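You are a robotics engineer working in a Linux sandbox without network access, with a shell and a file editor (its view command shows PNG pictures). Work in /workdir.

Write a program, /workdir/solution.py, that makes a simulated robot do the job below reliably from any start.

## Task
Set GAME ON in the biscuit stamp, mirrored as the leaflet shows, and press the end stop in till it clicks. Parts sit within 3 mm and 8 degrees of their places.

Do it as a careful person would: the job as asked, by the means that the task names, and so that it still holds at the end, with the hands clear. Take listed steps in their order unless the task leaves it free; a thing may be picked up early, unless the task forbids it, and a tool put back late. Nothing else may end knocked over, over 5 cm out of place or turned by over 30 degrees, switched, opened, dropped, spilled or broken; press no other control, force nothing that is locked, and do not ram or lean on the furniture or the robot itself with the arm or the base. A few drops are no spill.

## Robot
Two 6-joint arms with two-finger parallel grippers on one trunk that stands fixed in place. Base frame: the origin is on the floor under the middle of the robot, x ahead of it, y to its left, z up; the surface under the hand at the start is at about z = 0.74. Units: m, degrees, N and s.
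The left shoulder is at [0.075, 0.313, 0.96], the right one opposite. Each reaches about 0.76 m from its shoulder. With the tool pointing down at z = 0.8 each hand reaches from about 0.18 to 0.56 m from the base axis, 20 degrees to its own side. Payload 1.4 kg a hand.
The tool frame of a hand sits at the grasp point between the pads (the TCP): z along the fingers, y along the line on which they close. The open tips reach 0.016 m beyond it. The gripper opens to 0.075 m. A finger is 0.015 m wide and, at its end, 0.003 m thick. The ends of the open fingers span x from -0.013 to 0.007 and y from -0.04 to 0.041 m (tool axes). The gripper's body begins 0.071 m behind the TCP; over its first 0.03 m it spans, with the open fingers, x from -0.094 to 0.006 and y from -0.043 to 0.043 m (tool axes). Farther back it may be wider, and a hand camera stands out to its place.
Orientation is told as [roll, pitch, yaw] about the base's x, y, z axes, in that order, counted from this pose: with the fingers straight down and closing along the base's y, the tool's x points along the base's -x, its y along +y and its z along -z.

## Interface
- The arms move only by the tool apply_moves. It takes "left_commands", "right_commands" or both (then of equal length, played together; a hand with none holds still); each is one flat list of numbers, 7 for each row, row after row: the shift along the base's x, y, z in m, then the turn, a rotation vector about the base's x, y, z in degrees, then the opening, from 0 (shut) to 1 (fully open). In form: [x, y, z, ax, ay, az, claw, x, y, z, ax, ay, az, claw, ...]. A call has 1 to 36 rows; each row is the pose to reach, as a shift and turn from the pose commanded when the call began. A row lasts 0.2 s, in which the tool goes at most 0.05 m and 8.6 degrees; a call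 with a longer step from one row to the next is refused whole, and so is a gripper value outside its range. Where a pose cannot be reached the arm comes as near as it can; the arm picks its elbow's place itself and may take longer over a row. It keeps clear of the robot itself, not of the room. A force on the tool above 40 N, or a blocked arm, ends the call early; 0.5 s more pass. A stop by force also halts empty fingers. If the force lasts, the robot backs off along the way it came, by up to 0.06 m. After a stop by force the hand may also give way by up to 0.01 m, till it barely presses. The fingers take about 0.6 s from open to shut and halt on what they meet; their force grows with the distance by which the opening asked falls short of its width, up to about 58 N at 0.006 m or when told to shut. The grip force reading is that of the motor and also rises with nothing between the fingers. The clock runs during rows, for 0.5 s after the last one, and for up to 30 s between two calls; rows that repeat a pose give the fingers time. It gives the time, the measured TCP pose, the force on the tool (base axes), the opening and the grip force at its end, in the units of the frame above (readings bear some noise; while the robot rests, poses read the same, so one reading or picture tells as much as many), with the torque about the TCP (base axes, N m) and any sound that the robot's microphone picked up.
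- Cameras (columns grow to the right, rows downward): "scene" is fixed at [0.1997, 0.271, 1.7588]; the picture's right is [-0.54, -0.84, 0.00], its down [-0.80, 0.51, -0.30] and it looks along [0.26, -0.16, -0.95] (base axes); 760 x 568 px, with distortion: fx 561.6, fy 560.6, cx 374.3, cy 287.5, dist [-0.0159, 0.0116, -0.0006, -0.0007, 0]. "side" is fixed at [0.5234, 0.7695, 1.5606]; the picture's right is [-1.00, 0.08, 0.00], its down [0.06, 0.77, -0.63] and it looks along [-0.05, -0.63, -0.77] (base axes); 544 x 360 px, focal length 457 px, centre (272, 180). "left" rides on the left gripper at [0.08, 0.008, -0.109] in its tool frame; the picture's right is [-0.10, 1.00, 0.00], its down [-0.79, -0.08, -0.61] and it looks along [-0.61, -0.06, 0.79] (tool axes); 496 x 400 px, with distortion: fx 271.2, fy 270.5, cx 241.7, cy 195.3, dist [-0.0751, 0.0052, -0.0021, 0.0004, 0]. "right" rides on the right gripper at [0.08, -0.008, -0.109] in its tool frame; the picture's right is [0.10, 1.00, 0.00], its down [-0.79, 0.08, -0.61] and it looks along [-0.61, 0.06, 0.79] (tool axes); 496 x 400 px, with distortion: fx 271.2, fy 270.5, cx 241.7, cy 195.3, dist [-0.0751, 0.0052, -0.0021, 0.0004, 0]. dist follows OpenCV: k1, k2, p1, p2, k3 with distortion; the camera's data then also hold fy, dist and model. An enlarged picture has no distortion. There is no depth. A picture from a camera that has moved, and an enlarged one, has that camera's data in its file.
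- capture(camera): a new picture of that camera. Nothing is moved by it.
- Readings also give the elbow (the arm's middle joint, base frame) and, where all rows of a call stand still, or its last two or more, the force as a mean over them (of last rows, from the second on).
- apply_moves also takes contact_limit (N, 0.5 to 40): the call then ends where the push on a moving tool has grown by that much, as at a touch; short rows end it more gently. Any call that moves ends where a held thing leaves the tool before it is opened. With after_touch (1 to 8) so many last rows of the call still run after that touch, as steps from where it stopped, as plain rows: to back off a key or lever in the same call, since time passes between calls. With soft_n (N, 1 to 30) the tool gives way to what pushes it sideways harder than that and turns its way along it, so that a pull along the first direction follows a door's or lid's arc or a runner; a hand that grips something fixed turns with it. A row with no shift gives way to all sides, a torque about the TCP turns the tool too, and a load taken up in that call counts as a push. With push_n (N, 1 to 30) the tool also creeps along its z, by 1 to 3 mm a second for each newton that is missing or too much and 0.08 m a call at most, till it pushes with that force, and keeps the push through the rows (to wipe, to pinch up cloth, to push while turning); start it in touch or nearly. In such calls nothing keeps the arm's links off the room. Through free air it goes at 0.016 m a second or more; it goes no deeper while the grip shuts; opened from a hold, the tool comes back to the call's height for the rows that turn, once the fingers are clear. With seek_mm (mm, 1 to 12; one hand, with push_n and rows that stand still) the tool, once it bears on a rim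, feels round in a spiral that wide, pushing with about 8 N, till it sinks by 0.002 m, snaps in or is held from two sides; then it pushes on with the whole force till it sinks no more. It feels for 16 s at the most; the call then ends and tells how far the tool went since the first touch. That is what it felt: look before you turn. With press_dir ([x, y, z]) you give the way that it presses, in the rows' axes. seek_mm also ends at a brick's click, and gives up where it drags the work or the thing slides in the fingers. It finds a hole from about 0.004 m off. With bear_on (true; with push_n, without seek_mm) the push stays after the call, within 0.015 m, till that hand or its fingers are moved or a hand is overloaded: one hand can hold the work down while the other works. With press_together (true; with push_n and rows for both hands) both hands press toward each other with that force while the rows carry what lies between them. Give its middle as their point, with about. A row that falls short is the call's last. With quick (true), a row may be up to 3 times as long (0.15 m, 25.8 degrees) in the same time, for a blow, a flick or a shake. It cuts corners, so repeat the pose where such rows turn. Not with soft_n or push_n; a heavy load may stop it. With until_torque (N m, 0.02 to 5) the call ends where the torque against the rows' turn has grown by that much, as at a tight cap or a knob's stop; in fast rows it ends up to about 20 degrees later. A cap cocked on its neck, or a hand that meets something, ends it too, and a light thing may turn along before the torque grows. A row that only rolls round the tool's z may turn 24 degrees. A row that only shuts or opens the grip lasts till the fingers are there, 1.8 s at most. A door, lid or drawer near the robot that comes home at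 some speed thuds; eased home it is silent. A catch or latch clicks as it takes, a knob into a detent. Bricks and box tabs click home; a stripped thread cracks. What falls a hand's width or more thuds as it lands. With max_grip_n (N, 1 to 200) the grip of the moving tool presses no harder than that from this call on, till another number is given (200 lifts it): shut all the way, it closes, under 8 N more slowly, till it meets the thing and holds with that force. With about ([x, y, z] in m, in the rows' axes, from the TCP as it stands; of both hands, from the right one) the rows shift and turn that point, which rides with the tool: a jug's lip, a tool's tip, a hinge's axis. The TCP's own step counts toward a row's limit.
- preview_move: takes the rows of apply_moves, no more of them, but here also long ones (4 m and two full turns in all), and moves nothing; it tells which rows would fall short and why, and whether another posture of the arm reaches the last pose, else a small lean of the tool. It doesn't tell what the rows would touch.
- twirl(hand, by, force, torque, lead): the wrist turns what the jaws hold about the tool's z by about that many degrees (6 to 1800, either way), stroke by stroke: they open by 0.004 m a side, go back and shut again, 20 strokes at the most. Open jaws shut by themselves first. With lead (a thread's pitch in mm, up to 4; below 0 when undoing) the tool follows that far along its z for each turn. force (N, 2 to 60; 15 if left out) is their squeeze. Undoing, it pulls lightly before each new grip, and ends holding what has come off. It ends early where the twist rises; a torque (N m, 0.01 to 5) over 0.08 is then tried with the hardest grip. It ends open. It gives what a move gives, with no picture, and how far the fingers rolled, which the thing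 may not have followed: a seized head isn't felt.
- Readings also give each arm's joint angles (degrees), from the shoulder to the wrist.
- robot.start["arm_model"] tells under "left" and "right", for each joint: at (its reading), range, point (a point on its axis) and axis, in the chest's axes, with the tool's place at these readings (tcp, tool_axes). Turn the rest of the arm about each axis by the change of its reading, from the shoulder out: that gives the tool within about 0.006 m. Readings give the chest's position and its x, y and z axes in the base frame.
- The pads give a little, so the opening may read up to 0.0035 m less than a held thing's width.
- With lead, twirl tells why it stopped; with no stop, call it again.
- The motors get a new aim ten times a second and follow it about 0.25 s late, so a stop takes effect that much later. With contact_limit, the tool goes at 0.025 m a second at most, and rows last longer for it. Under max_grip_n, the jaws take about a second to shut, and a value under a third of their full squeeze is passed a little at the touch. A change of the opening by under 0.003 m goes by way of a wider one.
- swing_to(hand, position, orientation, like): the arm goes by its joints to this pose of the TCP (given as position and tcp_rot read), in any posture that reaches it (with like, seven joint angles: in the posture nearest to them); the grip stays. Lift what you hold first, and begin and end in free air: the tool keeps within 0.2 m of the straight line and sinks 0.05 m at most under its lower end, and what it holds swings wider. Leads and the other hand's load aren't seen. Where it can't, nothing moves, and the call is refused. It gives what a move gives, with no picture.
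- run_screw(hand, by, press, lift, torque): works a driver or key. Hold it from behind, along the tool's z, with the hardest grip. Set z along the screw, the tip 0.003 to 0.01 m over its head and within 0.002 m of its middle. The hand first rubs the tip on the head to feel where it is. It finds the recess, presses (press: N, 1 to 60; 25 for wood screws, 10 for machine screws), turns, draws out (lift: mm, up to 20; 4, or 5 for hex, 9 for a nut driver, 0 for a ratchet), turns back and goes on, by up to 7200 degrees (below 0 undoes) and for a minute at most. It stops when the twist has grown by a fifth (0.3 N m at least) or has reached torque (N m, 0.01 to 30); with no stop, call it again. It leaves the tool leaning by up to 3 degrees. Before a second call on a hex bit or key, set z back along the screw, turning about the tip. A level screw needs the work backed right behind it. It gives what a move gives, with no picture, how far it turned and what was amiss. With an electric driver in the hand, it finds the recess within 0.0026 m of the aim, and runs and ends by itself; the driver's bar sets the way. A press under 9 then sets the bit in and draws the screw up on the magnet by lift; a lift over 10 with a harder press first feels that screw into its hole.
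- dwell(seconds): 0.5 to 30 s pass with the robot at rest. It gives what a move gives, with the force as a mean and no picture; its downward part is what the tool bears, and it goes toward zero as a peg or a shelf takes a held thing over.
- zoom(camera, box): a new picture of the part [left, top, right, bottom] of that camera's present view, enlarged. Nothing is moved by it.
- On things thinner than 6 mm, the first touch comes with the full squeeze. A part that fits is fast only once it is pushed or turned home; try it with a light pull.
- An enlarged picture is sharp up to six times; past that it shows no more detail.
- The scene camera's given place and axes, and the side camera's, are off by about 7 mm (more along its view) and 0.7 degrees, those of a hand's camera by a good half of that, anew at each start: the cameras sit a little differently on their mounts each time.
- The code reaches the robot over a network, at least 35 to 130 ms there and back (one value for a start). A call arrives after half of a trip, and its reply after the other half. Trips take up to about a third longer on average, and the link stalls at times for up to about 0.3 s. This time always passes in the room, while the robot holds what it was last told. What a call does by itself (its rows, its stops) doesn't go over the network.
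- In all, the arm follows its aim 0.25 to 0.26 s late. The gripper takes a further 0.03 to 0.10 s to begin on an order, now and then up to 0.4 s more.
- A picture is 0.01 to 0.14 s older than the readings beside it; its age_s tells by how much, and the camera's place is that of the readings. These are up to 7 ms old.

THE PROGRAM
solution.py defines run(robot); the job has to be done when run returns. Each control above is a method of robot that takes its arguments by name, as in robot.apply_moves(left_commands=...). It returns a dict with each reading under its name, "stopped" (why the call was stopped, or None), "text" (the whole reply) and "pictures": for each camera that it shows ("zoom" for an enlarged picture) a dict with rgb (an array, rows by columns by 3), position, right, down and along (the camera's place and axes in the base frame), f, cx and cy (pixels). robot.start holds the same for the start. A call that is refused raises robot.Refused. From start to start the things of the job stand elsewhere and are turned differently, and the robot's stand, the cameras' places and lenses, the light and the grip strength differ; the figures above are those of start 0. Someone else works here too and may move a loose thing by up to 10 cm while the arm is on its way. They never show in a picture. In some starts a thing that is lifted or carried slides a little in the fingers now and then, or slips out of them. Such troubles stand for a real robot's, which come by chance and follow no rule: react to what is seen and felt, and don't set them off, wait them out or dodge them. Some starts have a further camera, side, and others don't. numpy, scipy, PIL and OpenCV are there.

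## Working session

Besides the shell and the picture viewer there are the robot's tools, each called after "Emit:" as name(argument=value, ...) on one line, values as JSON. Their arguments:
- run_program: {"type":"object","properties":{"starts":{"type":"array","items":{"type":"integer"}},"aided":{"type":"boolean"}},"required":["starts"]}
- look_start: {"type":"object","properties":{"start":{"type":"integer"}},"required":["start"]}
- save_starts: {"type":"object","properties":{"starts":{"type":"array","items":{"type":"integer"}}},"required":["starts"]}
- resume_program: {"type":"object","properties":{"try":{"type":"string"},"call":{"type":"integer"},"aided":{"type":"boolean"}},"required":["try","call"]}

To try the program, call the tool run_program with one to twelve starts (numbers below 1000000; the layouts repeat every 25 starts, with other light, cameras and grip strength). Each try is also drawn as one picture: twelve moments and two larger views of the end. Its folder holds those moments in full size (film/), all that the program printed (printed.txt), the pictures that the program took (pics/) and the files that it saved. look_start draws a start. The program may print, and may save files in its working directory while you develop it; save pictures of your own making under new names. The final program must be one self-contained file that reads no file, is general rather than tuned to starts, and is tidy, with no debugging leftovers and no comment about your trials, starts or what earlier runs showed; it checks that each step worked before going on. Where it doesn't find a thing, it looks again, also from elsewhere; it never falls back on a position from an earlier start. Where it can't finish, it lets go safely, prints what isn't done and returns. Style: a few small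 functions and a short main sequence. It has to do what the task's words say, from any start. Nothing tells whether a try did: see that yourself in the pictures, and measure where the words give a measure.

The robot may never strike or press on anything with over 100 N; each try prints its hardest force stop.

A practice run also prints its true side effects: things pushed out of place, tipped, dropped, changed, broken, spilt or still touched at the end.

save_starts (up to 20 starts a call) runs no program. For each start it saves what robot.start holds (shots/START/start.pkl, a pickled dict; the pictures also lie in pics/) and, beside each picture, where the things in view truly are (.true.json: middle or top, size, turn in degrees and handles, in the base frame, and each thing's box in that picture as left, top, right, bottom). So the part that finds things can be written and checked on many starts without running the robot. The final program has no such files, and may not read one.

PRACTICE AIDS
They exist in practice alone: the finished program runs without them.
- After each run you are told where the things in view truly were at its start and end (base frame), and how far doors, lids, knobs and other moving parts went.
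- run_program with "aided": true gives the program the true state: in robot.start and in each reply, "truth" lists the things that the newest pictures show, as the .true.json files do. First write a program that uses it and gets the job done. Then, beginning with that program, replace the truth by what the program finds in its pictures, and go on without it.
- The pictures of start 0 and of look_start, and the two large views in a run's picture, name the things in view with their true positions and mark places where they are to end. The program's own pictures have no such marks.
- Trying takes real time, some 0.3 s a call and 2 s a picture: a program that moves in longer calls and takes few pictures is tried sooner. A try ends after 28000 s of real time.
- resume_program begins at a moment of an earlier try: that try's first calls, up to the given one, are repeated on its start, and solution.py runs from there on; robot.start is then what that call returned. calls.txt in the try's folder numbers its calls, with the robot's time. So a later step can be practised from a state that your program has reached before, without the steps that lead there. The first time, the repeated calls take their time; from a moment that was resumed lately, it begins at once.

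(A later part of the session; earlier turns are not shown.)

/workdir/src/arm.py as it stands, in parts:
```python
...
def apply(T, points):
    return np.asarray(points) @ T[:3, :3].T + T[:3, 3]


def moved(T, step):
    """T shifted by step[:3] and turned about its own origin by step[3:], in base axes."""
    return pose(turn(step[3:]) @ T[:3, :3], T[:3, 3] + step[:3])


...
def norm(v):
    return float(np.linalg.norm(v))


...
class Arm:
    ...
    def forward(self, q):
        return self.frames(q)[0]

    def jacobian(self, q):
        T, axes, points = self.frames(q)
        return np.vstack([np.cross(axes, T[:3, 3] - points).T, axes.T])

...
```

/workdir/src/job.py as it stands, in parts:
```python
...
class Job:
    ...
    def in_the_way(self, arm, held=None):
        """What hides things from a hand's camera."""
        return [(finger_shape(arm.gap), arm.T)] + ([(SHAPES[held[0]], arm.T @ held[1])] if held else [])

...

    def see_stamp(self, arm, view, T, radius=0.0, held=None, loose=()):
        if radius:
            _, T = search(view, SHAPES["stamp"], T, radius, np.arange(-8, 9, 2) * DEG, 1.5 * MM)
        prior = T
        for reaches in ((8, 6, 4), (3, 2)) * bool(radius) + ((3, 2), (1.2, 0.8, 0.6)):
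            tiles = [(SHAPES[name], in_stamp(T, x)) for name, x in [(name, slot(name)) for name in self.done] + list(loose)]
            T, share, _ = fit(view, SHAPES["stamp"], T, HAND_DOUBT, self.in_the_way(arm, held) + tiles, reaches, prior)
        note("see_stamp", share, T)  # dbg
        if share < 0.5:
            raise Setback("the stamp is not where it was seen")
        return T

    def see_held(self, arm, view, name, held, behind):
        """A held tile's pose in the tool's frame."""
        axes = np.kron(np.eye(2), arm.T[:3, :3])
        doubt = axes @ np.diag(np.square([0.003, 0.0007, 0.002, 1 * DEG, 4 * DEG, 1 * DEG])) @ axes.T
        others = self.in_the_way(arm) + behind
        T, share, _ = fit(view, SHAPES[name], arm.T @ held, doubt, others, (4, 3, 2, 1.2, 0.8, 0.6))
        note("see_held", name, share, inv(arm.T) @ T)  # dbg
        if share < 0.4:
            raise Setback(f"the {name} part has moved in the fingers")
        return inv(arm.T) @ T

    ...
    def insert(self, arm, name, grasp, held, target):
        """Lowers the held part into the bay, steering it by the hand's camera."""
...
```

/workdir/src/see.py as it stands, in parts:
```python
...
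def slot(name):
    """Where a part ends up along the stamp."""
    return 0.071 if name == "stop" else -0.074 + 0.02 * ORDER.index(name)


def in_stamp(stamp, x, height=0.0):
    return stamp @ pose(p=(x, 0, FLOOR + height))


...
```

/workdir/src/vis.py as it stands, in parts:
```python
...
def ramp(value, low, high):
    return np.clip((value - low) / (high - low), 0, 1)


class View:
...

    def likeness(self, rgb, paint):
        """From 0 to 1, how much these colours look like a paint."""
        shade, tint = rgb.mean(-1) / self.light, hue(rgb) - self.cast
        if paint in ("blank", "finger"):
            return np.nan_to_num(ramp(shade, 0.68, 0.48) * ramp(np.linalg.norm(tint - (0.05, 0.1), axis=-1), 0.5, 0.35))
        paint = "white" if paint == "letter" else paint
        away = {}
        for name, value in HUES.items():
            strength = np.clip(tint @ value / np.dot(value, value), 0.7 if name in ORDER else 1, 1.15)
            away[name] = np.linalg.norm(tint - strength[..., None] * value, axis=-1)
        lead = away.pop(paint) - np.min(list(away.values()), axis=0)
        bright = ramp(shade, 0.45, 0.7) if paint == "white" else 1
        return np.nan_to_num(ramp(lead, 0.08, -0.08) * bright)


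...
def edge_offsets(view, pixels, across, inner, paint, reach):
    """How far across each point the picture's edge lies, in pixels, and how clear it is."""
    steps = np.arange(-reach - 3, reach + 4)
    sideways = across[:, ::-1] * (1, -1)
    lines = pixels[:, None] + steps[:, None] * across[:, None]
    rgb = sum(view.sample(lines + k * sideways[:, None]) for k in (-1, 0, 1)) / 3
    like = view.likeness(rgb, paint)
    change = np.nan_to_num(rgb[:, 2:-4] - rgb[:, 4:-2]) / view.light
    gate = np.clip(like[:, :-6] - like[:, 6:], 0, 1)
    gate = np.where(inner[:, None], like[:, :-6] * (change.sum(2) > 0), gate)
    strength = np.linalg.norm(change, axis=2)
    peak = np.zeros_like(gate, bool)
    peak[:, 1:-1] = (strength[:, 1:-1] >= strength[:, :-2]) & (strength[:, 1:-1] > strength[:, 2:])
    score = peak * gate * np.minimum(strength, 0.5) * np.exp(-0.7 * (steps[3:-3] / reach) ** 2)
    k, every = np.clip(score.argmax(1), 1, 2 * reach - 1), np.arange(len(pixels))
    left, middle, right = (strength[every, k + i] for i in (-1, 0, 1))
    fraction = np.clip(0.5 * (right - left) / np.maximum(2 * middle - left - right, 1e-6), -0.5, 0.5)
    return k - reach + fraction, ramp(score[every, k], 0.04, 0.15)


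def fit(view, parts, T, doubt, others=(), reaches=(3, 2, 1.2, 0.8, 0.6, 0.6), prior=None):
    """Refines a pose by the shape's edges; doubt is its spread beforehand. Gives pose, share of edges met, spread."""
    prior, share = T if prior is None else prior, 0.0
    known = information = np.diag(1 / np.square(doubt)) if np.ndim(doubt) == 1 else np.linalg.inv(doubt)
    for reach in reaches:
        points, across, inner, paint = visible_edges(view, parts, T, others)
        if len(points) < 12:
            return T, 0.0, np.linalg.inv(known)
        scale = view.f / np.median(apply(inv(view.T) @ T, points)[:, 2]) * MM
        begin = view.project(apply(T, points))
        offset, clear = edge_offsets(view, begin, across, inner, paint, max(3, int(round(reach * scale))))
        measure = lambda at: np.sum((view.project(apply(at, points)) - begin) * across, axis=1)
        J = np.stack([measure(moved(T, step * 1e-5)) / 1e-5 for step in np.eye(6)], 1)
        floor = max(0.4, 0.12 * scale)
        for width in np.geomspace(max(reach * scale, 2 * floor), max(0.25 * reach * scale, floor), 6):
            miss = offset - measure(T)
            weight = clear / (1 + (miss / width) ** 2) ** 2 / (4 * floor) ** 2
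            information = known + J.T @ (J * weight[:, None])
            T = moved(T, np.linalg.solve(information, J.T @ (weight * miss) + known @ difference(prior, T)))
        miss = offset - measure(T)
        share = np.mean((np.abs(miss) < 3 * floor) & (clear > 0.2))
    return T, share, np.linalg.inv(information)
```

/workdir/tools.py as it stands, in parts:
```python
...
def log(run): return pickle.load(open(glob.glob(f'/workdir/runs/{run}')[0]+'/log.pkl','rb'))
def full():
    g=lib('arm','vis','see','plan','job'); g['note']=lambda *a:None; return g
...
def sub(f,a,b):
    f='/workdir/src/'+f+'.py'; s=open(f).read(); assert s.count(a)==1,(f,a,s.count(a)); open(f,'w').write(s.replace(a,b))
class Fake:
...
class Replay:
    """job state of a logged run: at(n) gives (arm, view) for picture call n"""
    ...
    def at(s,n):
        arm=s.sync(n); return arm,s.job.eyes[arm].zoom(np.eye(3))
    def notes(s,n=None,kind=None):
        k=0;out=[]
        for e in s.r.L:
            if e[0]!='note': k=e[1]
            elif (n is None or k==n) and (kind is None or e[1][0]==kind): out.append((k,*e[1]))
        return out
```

View /workdir/pics/a.png

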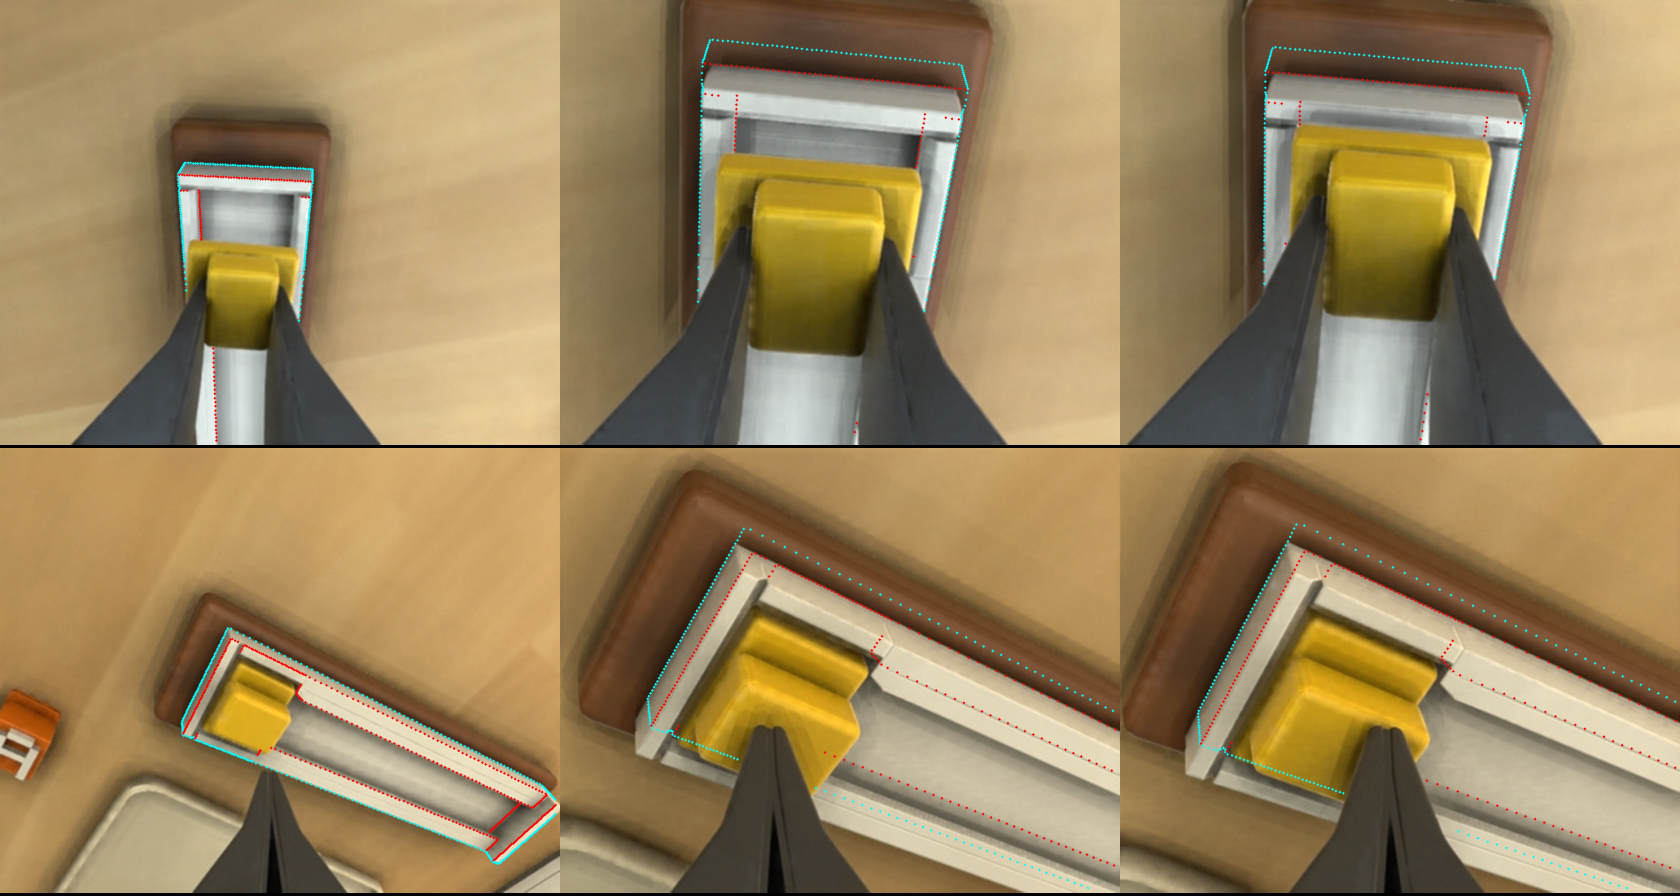

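```bash
cd /workdir && python3 - <<'E'
from tools import *
sub('vis','''        bright = ramp(shade, 0.45, 0.7) if paint == "white" else 1
''','''        bright = ramp(shade, 0.45, 0.7) if paint == "white" and lit else 1
''')
sub('vis','def likeness(self, rgb, paint):','def likeness(self, rgb, paint, lit=True):')
sub('vis','''    gate = np.clip(like[:, :-6] - like[:, 6:], 0, 1)
    gate = np.where(inner[:, None], like[:, :-6] * (change.sum(2) > 0), gate)
''','''    either = view.likeness(rgb, paint, lit=False) if paint == "white" else like
    gate = np.where(inner[:, None], like[:, :-6] * either[:, 6:] * (change.sum(2) > 0),
                    np.clip(either[:, :-6] - like[:, 6:], 0, 1))
''')
sub('vis','''        measure = lambda at:''','''        clear *= ~inner | (reach < 2.5)
        measure = lambda at:''')
E
cat > t5.py <<'E'
from tools import *
import sys,time
g=full(); globals().update(g); rng=np.random.default_rng(0)
TRACK=np.array([.004,.004,.004,1*DEG,1*DEG,2*DEG])
for run in sys.argv[1:]:
    R=Replay(g,run); done=[]; prev=None; x=None
    for nt in R.notes():
        n=nt[0]
        if nt[1]=='survey': name=nt[2]; done=[] if name in('N','stop') else list(ORDER[:ORDER.index(name)])
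        if nt[1]!='see_stamp': continue
        arm,v=R.at(n); h=R.notes(n,'see_held'); T0=nt[3]
        if not h and name!='stop': continue
        def f(T,reaches=((8,6,4,3),(2,1.2,.8,.6)),prior=None):
            prior=T
            for r in reaches:
                o=R.job.in_the_way(arm,(name,h[0][4]) if h else None)+[(SHAPES[k],in_stamp(T,slot(k))) for k in done+([] if h else ['stop'])]
                T,sh,C=fit(v,SHAPES['stamp'],T,TRACK,o,r,prior)
            return sh,T,C
        t0=time.time()
        sh,T,C=max([f(T0)]+([f(prev)] if prev is not None else []),key=lambda a:a[0]); prev=T
        errs=[]
        for k in range(5):
            s2,T2,_=f(moved(T,rng.normal(size=6)*[.003,.003,.003,.5*DEG,.5*DEG,1*DEG])); errs.append(norm(apply(T2,(.07,0,.02))-apply(T,(.07,0,.02)))/MM)
        print(run,n,'f%.0f'%v.f,'%.2f->%.2f'%(nt[2],sh),apply(T,(.07,0,.02))/MM,T[:2,2]/DEG,np.array(errs).round(1),round((time.time()-t0)/7,2))
E
python3 t5.py 009_start10 009_start7 008_start4
```

```text
009_start10 22 f452 0.88->0.88 [298.18  42.01 764.26] [ 0.28 -4.45] [0.1 0.1 0.  0.2 0. ] 0.46
009_start10 24 f829 0.53->0.93 [300.7   40.68 765.16] [-0.29 -4.58] [0. 0. 0. 0. 0.] 0.57
009_start10 27 f804 0.56->1.00 [300.8   40.52 765.34] [-1.02 -4.81] [0.1 0.1 0.1 0.  0. ] 0.59
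009_start10 34 f817 0.32->0.97 [299.33  41.04 764.88] [-1.08 -2.97] [0.1 0.1 0.3 0.1 0.1] 0.57
009_start7 27 f431 0.84->0.84 [485.74  -4.44 763.83] [ 0.54 -4.05] [0.  0.  0.  0.1 0.1] 0.54
009_start7 29 f792 0.86->0.85 [487.59  -8.08 764.61] [ 0.2  -3.96] [0.  0.  0.  0.1 0.2] 0.59
009_start7 38 f825 0.82->0.82 [486.96  -8.74 762.78] [-0.24 -4.27] [0.  0.  0.1 0.  0. ] 0.58
009_start7 45 f882 0.92->0.92 [486.83  -8.79 762.93] [-0.4  -4.27] [0.  0.  0.1 0.2 0. ] 0.58
009_start7 52 f908 0.89->0.88 [487.06  -9.39 762.7 ] [-0.41 -4.29] [0. 0. 0. 0. 0.] 0.56
009_start7 62 f436 0.93->0.92 [484.16  -4.56 764.74] [ 0.49 -4.  ] [0.3 0.1 0.2 0.  0. ] 0.59
009_start7 64 f778 0.52->0.97 [486.16  -9.31 764.57] [ 0.59 -4.07] [0.1 0.2 0.2 0.2 0.2] 0.59
009_start7 73 f826 0.53->0.98 [487.15 -10.78 763.64] [ 0.26 -3.89] [0.1 0.2 0.2 0.  0.1] 0.57
009_start7 75 f826 0.52->0.98 [487.22 -10.88 763.86] [ 0.41 -3.74] [0.3 0.2 0.1 0.  0.1] 0.59
009_start7 77 f820 0.53->0.98 [487.42 -10.86 763.53] [ 0.41 -3.75] [0.1 0.2 0.3 0.3 0.2] 0.55
009_start7 79 f820 0.53->0.99 [487.72 -10.87 762.79] [ 0.34 -3.68] [0.3 0.2 0.2 0.3 0.2] 0.55
009_start7 81 f814 0.68->0.97 [487.92 -10.49 762.27] [ 0.17 -3.77] [0.  0.1 0.1 0.3 0.1] 0.55
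009_start7 83 f808 0.64->0.98 [488.11  -9.9  761.58] [ 0.19 -3.79] [0.  0.1 0.1 0.1 0. ] 0.55
009_start7 85 f815 0.98->0.97 [488.16  -8.42 760.66] [ 0.25 -3.69] [0.  0.1 0.  0.1 0.1] 0.57
009_start7 87 f810 1.00->0.98 [488.43  -6.35 759.24] [ 0.21 -3.69] [0.1 0.1 0.1 0.1 0.1] 0.55
008_start4 23 f363 0.88->0.79 [ 456.43 -121.84  758.84] [1.1  0.43] [0.  0.3 0.1 0.  0.3] 0.67
008_start4 25 f775 0.90->0.79 [ 456.62 -121.97  758.38] [1.03 0.49] [0.  0.1 0.3 0.2 0. ] 0.8
008_start4 34 f819 0.89->0.78 [ 456.7  -122.7   758.14] [0.96 0.53] [0.2 0.2 0.1 0.1 0.1] 0.81
008_start4 40 f854 0.93->0.82 [ 456.71 -122.38  758.35] [0.91 0.53] [0.2 0.1 0.2 0.1 0. ] 0.81
```

```bash
cd /workdir && python3 - <<'E'
from tools import *
import re,collections
for run in ('009_start7','008_start1','009_start10'):
    c=collections.Counter()
    for e in log(run):
        if e[0] in('apply_moves',):
            for l in e[3]['text'].split('\n'):
                k=l.split(':')[0]; c[k]+=1
                if c[k]==1 and not k.startswith(('left','right','chest')): print(run,e[1],l[:200])
    print([ (k,v) for k,v in c.items() if v<20])
for e in log('009_start7'):
    if e[0]=='zoom' and e[1]>40: print(e[1],[(t['centre'],t['yaw'],t['tilt'],t['foot_top_z']) for t in e[3]['truth'] if t['name']=='end stop'])
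E
python3 lg.py 009_start7 44 57 moves
```

```text
009_start7 2 t: 2.2
009_start7 65 heard: snap
[("left joints allow a turn about the tool's z of", 2), ('heard', 1), ('right_still pressing with', 6)]
008_start1 2 t: 2.4
[]
009_start10 2 t: 2.2
[('left_mean force', 9), ('right_mean force', 9), ("left joints allow a turn about the tool's z of", 2), ("right joints allow a turn about the tool's z of", 19)]
45 [([0.486, -0.015, 0.778], -173.0, 1, [0.769, 0.787])]
52 [([0.485, -0.015, 0.771], -172.0, 2, [0.761, 0.78])]
58 [([0.486, -0.015, 0.768], -173.0, 0, [0.759, 0.777])]
59 [([0.486, -0.015, 0.768], -173.0, 0, [0.759, 0.777])]
62 [([0.486, -0.015, 0.768], -173.0, 0, [0.759, 0.777])]
64 [([0.486, -0.015, 0.768], -173.0, 0, [0.759, 0.777])]
73 [([0.487, -0.015, 0.767], -173.0, 0, [0.758, 0.776])]
75 [([0.487, -0.015, 0.767], -173.0, 0, [0.758, 0.776])]
77 [([0.487, -0.015, 0.767], -173.0, 0, [0.758, 0.776])]
79 [([0.487, -0.015, 0.767], -173.0, 0, [0.758, 0.776])]
81 [([0.487, -0.015, 0.767], -173.0, 0, [0.758, 0.776])]
83 [([0.488, -0.014, 0.767], -173.0, 0, [0.758, 0.776])]
85 [([0.488, -0.014, 0.767], -174.0, 0, [0.758, 0.776])]
87 [([0.489, -0.013, 0.767], -174.0, 0, [0.758, 0.776])]
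93 [([0.486, -0.019, 0.767], -172.0, 0, [0.758, 0.776])]
94 [([0.486, -0.019, 0.767], -172.0, 0, [0.758, 0.776])]
   44 r t=75 rows=2 cmd=[-2.7 -1.6 -1.8] p=[484.3 -12.1 801.4] F=[-3.3 -2.2 0.4] gap=17.2  
45 see_held stop 0.94 <10.4 0.3 28.3|-179.3 -23.3 179.8>
45 see_stamp 0.92 <556.2 2.9 744.2|-4.2 1.0 -171.6>
45 miss [0.5 0.4 8.5 0.4 -1.9 -0.6]
   46 r t=76 rows=2 cmd=[-0.8 0.9 -2.2] p=[483.3 -12.0 799.2] F=[-5.7 -3.7 -0.4] gap=17.2  
   47 r t=77 rows=2 cmd=[5.1 2.5 1.2] p=[483.4 -12.6 798.5] F=[-4.8 -2.4 -0.1] gap=17.2  
   48 r t=78 rows=2 cmd=[0.6 1.0 -2.5] p=[483.1 -12.6 796.3] F=[-6.3 -3.2 0.3] gap=17.2  
   49 r t=80 rows=2 cmd=[-2.0 -0.4 -0.4] p=[483.3 -11.6 796.2] F=[-5.6 -4.0 0.3] gap=17.2  
   50 r t=81 rows=2 cmd=[0.8 -0.5 -3.3] p=[483.9 -11.4 794.0] F=[-6.2 -3.6 1.2] gap=17.2  
   51 r t=82 rows=2 cmd=[0.1 0.1 -1.0] p=[484.1 -11.4 793.9] F=[-5.3 -3.5 1.1] gap=17.2  
52 see_held stop 0.95 <10.6 0.2 27.9|-179.2 -23.3 179.9>
52 see_stamp 0.89 <556.5 2.1 744.0|-4.2 1.0 -171.8>
52 miss [1.6 -0.5 1.4 0.2 -2.7 -0.1]
   53 r t=83 rows=2 cmd=[0.0 0.0 0.0] p=[484.1 -11.3 793.7] F=[-4.3 -2.4 1.2] gap=26.3  
   54 r t=85 rows=7 cmd=[0.9 0.7 76.5] p=[484.5 -11.7 843.6] F=[-0.4 -0.7 -1.9] gap=26.3  
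   55 r t=93 rows=36 cmd=[-215.2 -244.0 50.5] p=[277.4 -253.3 914.6] F=[1.9 0.1 1.1] gap=26.3  
   56 r t=96 rows=10 cmd=[-61.4 -67.6 15.3] p=[217.1 -324.3 931.0] F=[2.4 -0.2 1.8] gap=26.3  
```

```bash
cd /workdir && python3 lg.py 009_start7 63 67 moves; cat > /tmp/c.py <<'E'
import sys; sys.path.insert(0,'/workdir')
from tools import *
g=full(); globals().update(g)
S=[];Tq=[]
for run in ('009_start7','009_start10'):
    r=Fake(run); arms={h:Arm(r,h) for h in('left','right')}; prev={}
    for e in r.L:
        if e[0]=='apply_moves': rep=e[3]; n=e[1]; opt=e[2]
        if e[0]=='note' and e[1][0]=='aim' and 'push_n' not in opt:
            _,h,aim,q,rows=e[1]; J=arms[h].jacobian(q); w=np.r_[rep[h+'_mean force'] if h+'_mean force' in rep else rep[h+'_contact_force'],rep[h+'_wrist_torque']]
            S.append(aim-q); Tq.append(-J.T@w)
            if h in prev and run=='009_start7' and 28<=n<=51: print(n,'da',(aim-prev[h][0])/DEG,'dq',(q-prev[h][1])/DEG,'sl',(aim-q)/DEG)
            prev[h]=(aim,q)
S=np.array(S);Tq=np.array(Tq)
for j in range(6):
    A=np.c_[S[:,j],np.ones(len(S))]; c=np.linalg.lstsq(A,Tq[:,j],rcond=None)[0]; print(j,c,np.std(A@c-Tq[:,j]),np.std(Tq[:,j]))
E
python3 /tmp/c.py
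```

```text
   63 r t=114 rows=4 cmd=[-1.4 -9.9 -36.1] p=[479.3 -13.3 802.2] F=[1.2 0.8 1.4] gap=0.0  
64 see_stamp 0.52 <558.6 2.2 732.4|-4.3 -0.8 -172.6>
64 stop 0.13 <70.7 0.1 19.8|-0.1 -0.3 0.2> <81.6 -0.1 68.8|171.7 4.4 -66.0>
   65 r t=115 rows=2 cmd=[10.9 1.9 -7.9] p=[486.3 -10.5 798.4] F=[-1.1 -0.3 2.1] gap=0.0  
   66 r t=116 rows=2 cmd=[3.2 -3.9 -4.9] p=[488.4 -10.0 797.7] F=[-3.6 -1.4 4.3] gap=0.0  
   67 r t=118 rows=2 cmd=[-8.4 -4.6 -9.3] p=[488.2 -10.0 797.1] F=[0.2 0.6 8.1] gap=0.0  
28 da [-2.16 -1.46  7.76 -9.12  5.51  1.87] dq [-1.6 -1.4  7.7 -9.3  4.   0.9] sl [-0.29 -1.81  0.57 -0.53  0.61  0.5 ]
30 da [-0.68  5.82 -5.01  4.06  0.77  0.29] dq [-0.7  2.3 -2.4  2.2  0.7  0.3] sl [-0.27  1.71 -2.04  1.33  0.68  0.49]
31 da [0.   0.2  0.53 0.   0.22 0.  ] dq [ 0.   0.3 -0.7  0.7  0.3  0. ] sl [-0.27  1.62 -0.81  0.63  0.6   0.49]
32 da [ 0.    0.15 -0.5   0.    0.    0.09] dq [ 0.   0.7 -0.8  0.5  0.   0. ] sl [-0.27  1.07 -0.52  0.13  0.6   0.57]
33 da [ 0.    0.   -0.73  0.86  0.    0.09] dq [ 0.   0.  -0.4  0.6  0.   0. ] sl [-0.27  1.07 -0.85  0.39  0.6   0.66]
34 da [ 0.    0.   -0.38  0.    0.    0.15] dq [ 0.   0.2 -1.1  0.3  0.   0.1] sl [-0.27  0.87 -0.13  0.09  0.6   0.71]
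35 da [0.   0.2  0.   0.66 0.   0.  ] dq [0.  0.  0.  0.1 0.  0.1] sl [-0.27  1.07 -0.13  0.65  0.6   0.61]
36 da [ 0.    0.2   0.    0.11  0.   -1.35] dq [ 0.   0.   0.   0.   0.  -0.1] sl [-0.27  1.27 -0.13  0.75  0.6  -0.64]
37 da [ 0.    0.18  0.   -0.04  0.   -0.14] dq [-0.1  0.   0.   0.   0.3  0. ] sl [-0.17  1.45 -0.13  0.72  0.3  -0.77]
39 da [ 0.    0.36  0.    0.14 -1.32 -0.47] dq [ 0.1  0.6  0.   0.5 -0.1 -0.5] sl [-0.27  1.21 -0.13  0.36 -0.92 -0.74]
40 da [ 0.    0.   -0.88  0.48 -0.28  0.  ] dq [-0.1  0.   0.   0.  -0.3 -0.3] sl [-0.17  1.21 -1.01  0.83 -0.9  -0.44]
41 da [ 0.    0.   -0.44 -0.07  0.    0.  ] dq [ 0.   0.  -0.2  0.2 -0.1  0. ] sl [-0.17  1.21 -1.25  0.56 -0.8  -0.44]
42 da [0.   0.   0.37 0.28 0.   0.  ] dq [ 0.   0.   0.   0.  -0.1  0. ] sl [-0.17  1.21 -0.88  0.84 -0.7  -0.44]
43 da [ 0.    0.   -0.31 -0.25  1.41  1.18] dq [0.  0.1 0.  0.  0.1 0.1] sl [-0.17  1.11 -1.19  0.59  0.6   0.64]
44 da [0.   0.   0.31 0.31 0.13 0.2 ] dq [ 0.1  0.  -0.1  0.   0.   0. ] sl [-0.27  1.11 -0.78  0.91  0.73  0.84]
46 da [ 0.    0.26  0.    0.    0.   -1.79] dq [-0.1  0.2  0.   0.1  0.2 -0.5] sl [-0.17  1.17 -0.78  0.81  0.53 -0.45]
47 da [ 0.    0.    0.   -1.49  0.15  1.81] dq [ 0.   0.2 -0.2  0.2  0.1  0.9] sl [-0.17  0.97 -0.58 -0.89  0.58  0.46]
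48 da [ 0.    0.34  0.   -0.49  0.18  0.  ] dq [ 0.   0.3  0.  -0.1  0.   0.1] sl [-0.17  1.02 -0.58 -1.27  0.76  0.36]
49 da [ 0.    0.    0.    0.54  0.   -1.17] dq [ 0.   0.   0.  -0.2  0.3 -0.2] sl [-0.17  1.02 -0.58 -0.53  0.46 -0.61]
50 da [ 0.    0.42  0.   -0.48  0.    1.25] dq [ 0.   0.5 -0.3 -0.2  0.   0.1] sl [-0.17  0.94 -0.28 -0.82  0.46  0.53]
51 da [ 0.    0.13  0.   -0.12  0.    0.  ] dq [0. 0. 0. 0. 0. 0.] sl [-0.17  1.07 -0.28 -0.94  0.46  0.53]
0 [22.37  0.02] 0.25546687580883853 0.2829012343400565
1 [6.21 0.29] 1.4080721753354148 1.4171840998596403
2 [35.95  0.06] 1.378089849687929 1.5451947072087278
3 [-5.88 -0.23] 1.0009939957710627 1.009629594402283
4 [ 7.42 -0.04] 0.14434904880189378 0.17506261570051118
5 [-1.1 -0. ] 0.11390520623656948 0.11474519868029077
```

```bash
cd /workdir && cat > /tmp/c.py <<'E'
import sys; sys.path.insert(0,'/workdir')
from tools import *
g=full(); globals().update(g)
run='009_start7'; r=Fake(run); a=Arm(r,'right')
for e in r.L:
    if e[0]=='apply_moves': rep=e[3]; n=e[1]; opt=e[2]
    if e[0]=='note' and e[1][0]=='aim' and 26<=n<=44:
        _,h,aim,q,rows=e[1]; print(n,rep['t'],rows,'aim',a.forward(aim)[:3,3]/MM,'at',np.array(rep['right_position'])/MM,'fk',(a.forward(q)[:3,3]-rep['right_position'])/MM,rep['right_joint angles'],rep['right_contact_force'],rep['right_wrist_torque'])
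E
python3 /tmp/c.py
```

```text
26 55.1 20 aim [483.96  -2.96 845.82] at [481.   -5.5 832.7] fk [-0.23 -0.01 -0.28] [36.7, 48.0, 0.0, 71.0, 39.0, 102.0, 26.6] [3.0, 2.1, 0.2] [-0.02, 0.05, 0.04]
28 58.7 6 aim [485.11  -7.86 826.52] at [481.7  -8.6 813.2] fk [ 0.14 -0.17  0.15] [35.1, 46.6, 0.0, 78.7, 29.7, 98.0, 25.7] [4.7, 4.0, -0.3] [-0.05, 0.06, -0.05]
30 60.5 3 aim [484.59 -13.12 797.92] at [483.1 -13.3 803.5] fk [0.01 0.04 0.1 ] [34.4, 48.9, 0.0, 76.3, 31.9, 97.3, 25.4] [-5.6, -3.1, 1.0] [0.02, -0.07, -0.05]
31 61.6 2 aim [481.2  -14.65 793.51] at [482.8 -12.6 803.3] fk [0.06 0.23 0.59] [34.4, 49.2, 0.0, 75.6, 32.6, 97.0, 25.4] [-3.7, -1.9, 0.6] [-0.02, -0.03, -0.05]
32 62.6 2 aim [483.27 -13.32 794.72] at [483.2 -12.3 801.3] fk [0.15 0.26 0.16] [34.4, 49.9, 0.0, 74.8, 33.1, 97.0, 25.4] [-6.0, -3.8, 0.8] [0.01, -0.07, -0.06]
33 63.6 2 aim [483.81 -13.03 797.62] at [483.  -12.3 802.9] fk [0.18 0.14 0.01] [34.4, 49.9, 0.0, 74.4, 33.7, 97.0, 25.4] [-5.2, -3.2, 0.1] [0.01, -0.02, -0.06]
34 64.7 2 aim [485.61 -11.94 799.5 ] at [487.  -10.  806.8] fk [-0.14  0.28 -0.3 ] [34.4, 50.1, 0.0, 73.3, 34.0, 97.0, 25.3] [-4.5, -2.4, 0.7] [0.0, -0.05, -0.02]
35 65.7 2 aim [482.88 -13.79 797.21] at [487.  -10.1 806.8] fk [-0.47  0.07 -0.4 ] [34.4, 50.1, 0.0, 73.3, 34.1, 97.0, 25.2] [-4.1, -1.7, 0.9] [0.04, -0.08, -0.03]
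36 66.8 2 aim [481.89 -13.34 795.47] at [486.8 -10.1 806.6] fk [-0.29  0.15 -0.2 ] [34.4, 50.1, 0.0, 73.3, 34.1, 97.0, 25.3] [-3.6, -2.0, 0.8] [0.0, -0.07, 0.0]
37 67.8 2 aim [481.58 -13.44 793.96] at [486.3  -9.5 806.4] fk [ 0.23 -0.47 -0.  ] [34.3, 50.1, 0.0, 73.3, 34.1, 96.7, 25.3] [-2.6, -1.0, 1.4] [0.0, -0.06, -0.02]
39 69.5 2 aim [482.34 -17.21 790.81] at [483.4 -11.6 800.6] fk [-0.34  0.41  0.18] [34.4, 50.7, 0.0, 73.3, 34.6, 96.8, 25.8] [-3.7, -2.4, 0.9] [0.06, 0.01, 0.06]
40 70.5 2 aim [485.36 -16.16 794.78] at [483.8 -12.3 800.6] fk [ 0.23 -0.13  0.2 ] [34.3, 50.7, 0.0, 73.3, 34.6, 97.1, 26.1] [-4.0, -2.9, 0.5] [0.03, 0.03, 0.06]
41 71.5 2 aim [487.66 -14.6  797.02] at [483.9 -12.5 801.1] fk [ 0.54 -0.    0.53] [34.3, 50.7, 0.0, 73.1, 34.8, 97.2, 26.1] [-6.2, -3.9, 1.0] [0.04, 0.03, 0.07]
42 72.6 2 aim [484.96 -16.42 794.95] at [484.2 -12.7 801.1] fk [ 0.4  -0.04  0.53] [34.3, 50.7, 0.0, 73.1, 34.8, 97.3, 26.1] [-3.9, -2.7, 0.0] [-0.01, 0.01, 0.04]
43 73.6 2 aim [485.11 -12.32 796.62] at [484.1 -12.4 801.1] fk [ 0.12 -0.33 -0.33] [34.3, 50.8, 0.0, 73.1, 34.8, 97.2, 26.0] [-5.2, -4.1, 1.1] [0.01, -0.07, -0.05]
44 74.7 2 aim [482.38 -13.89 794.82] at [484.3 -12.1 801.4] fk [-0.11  0.43 -0.13] [34.4, 50.8, 0.0, 73.0, 34.8, 97.2, 26.0] [-3.3, -2.2, 0.4] [-0.02, -0.03, -0.06]
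```

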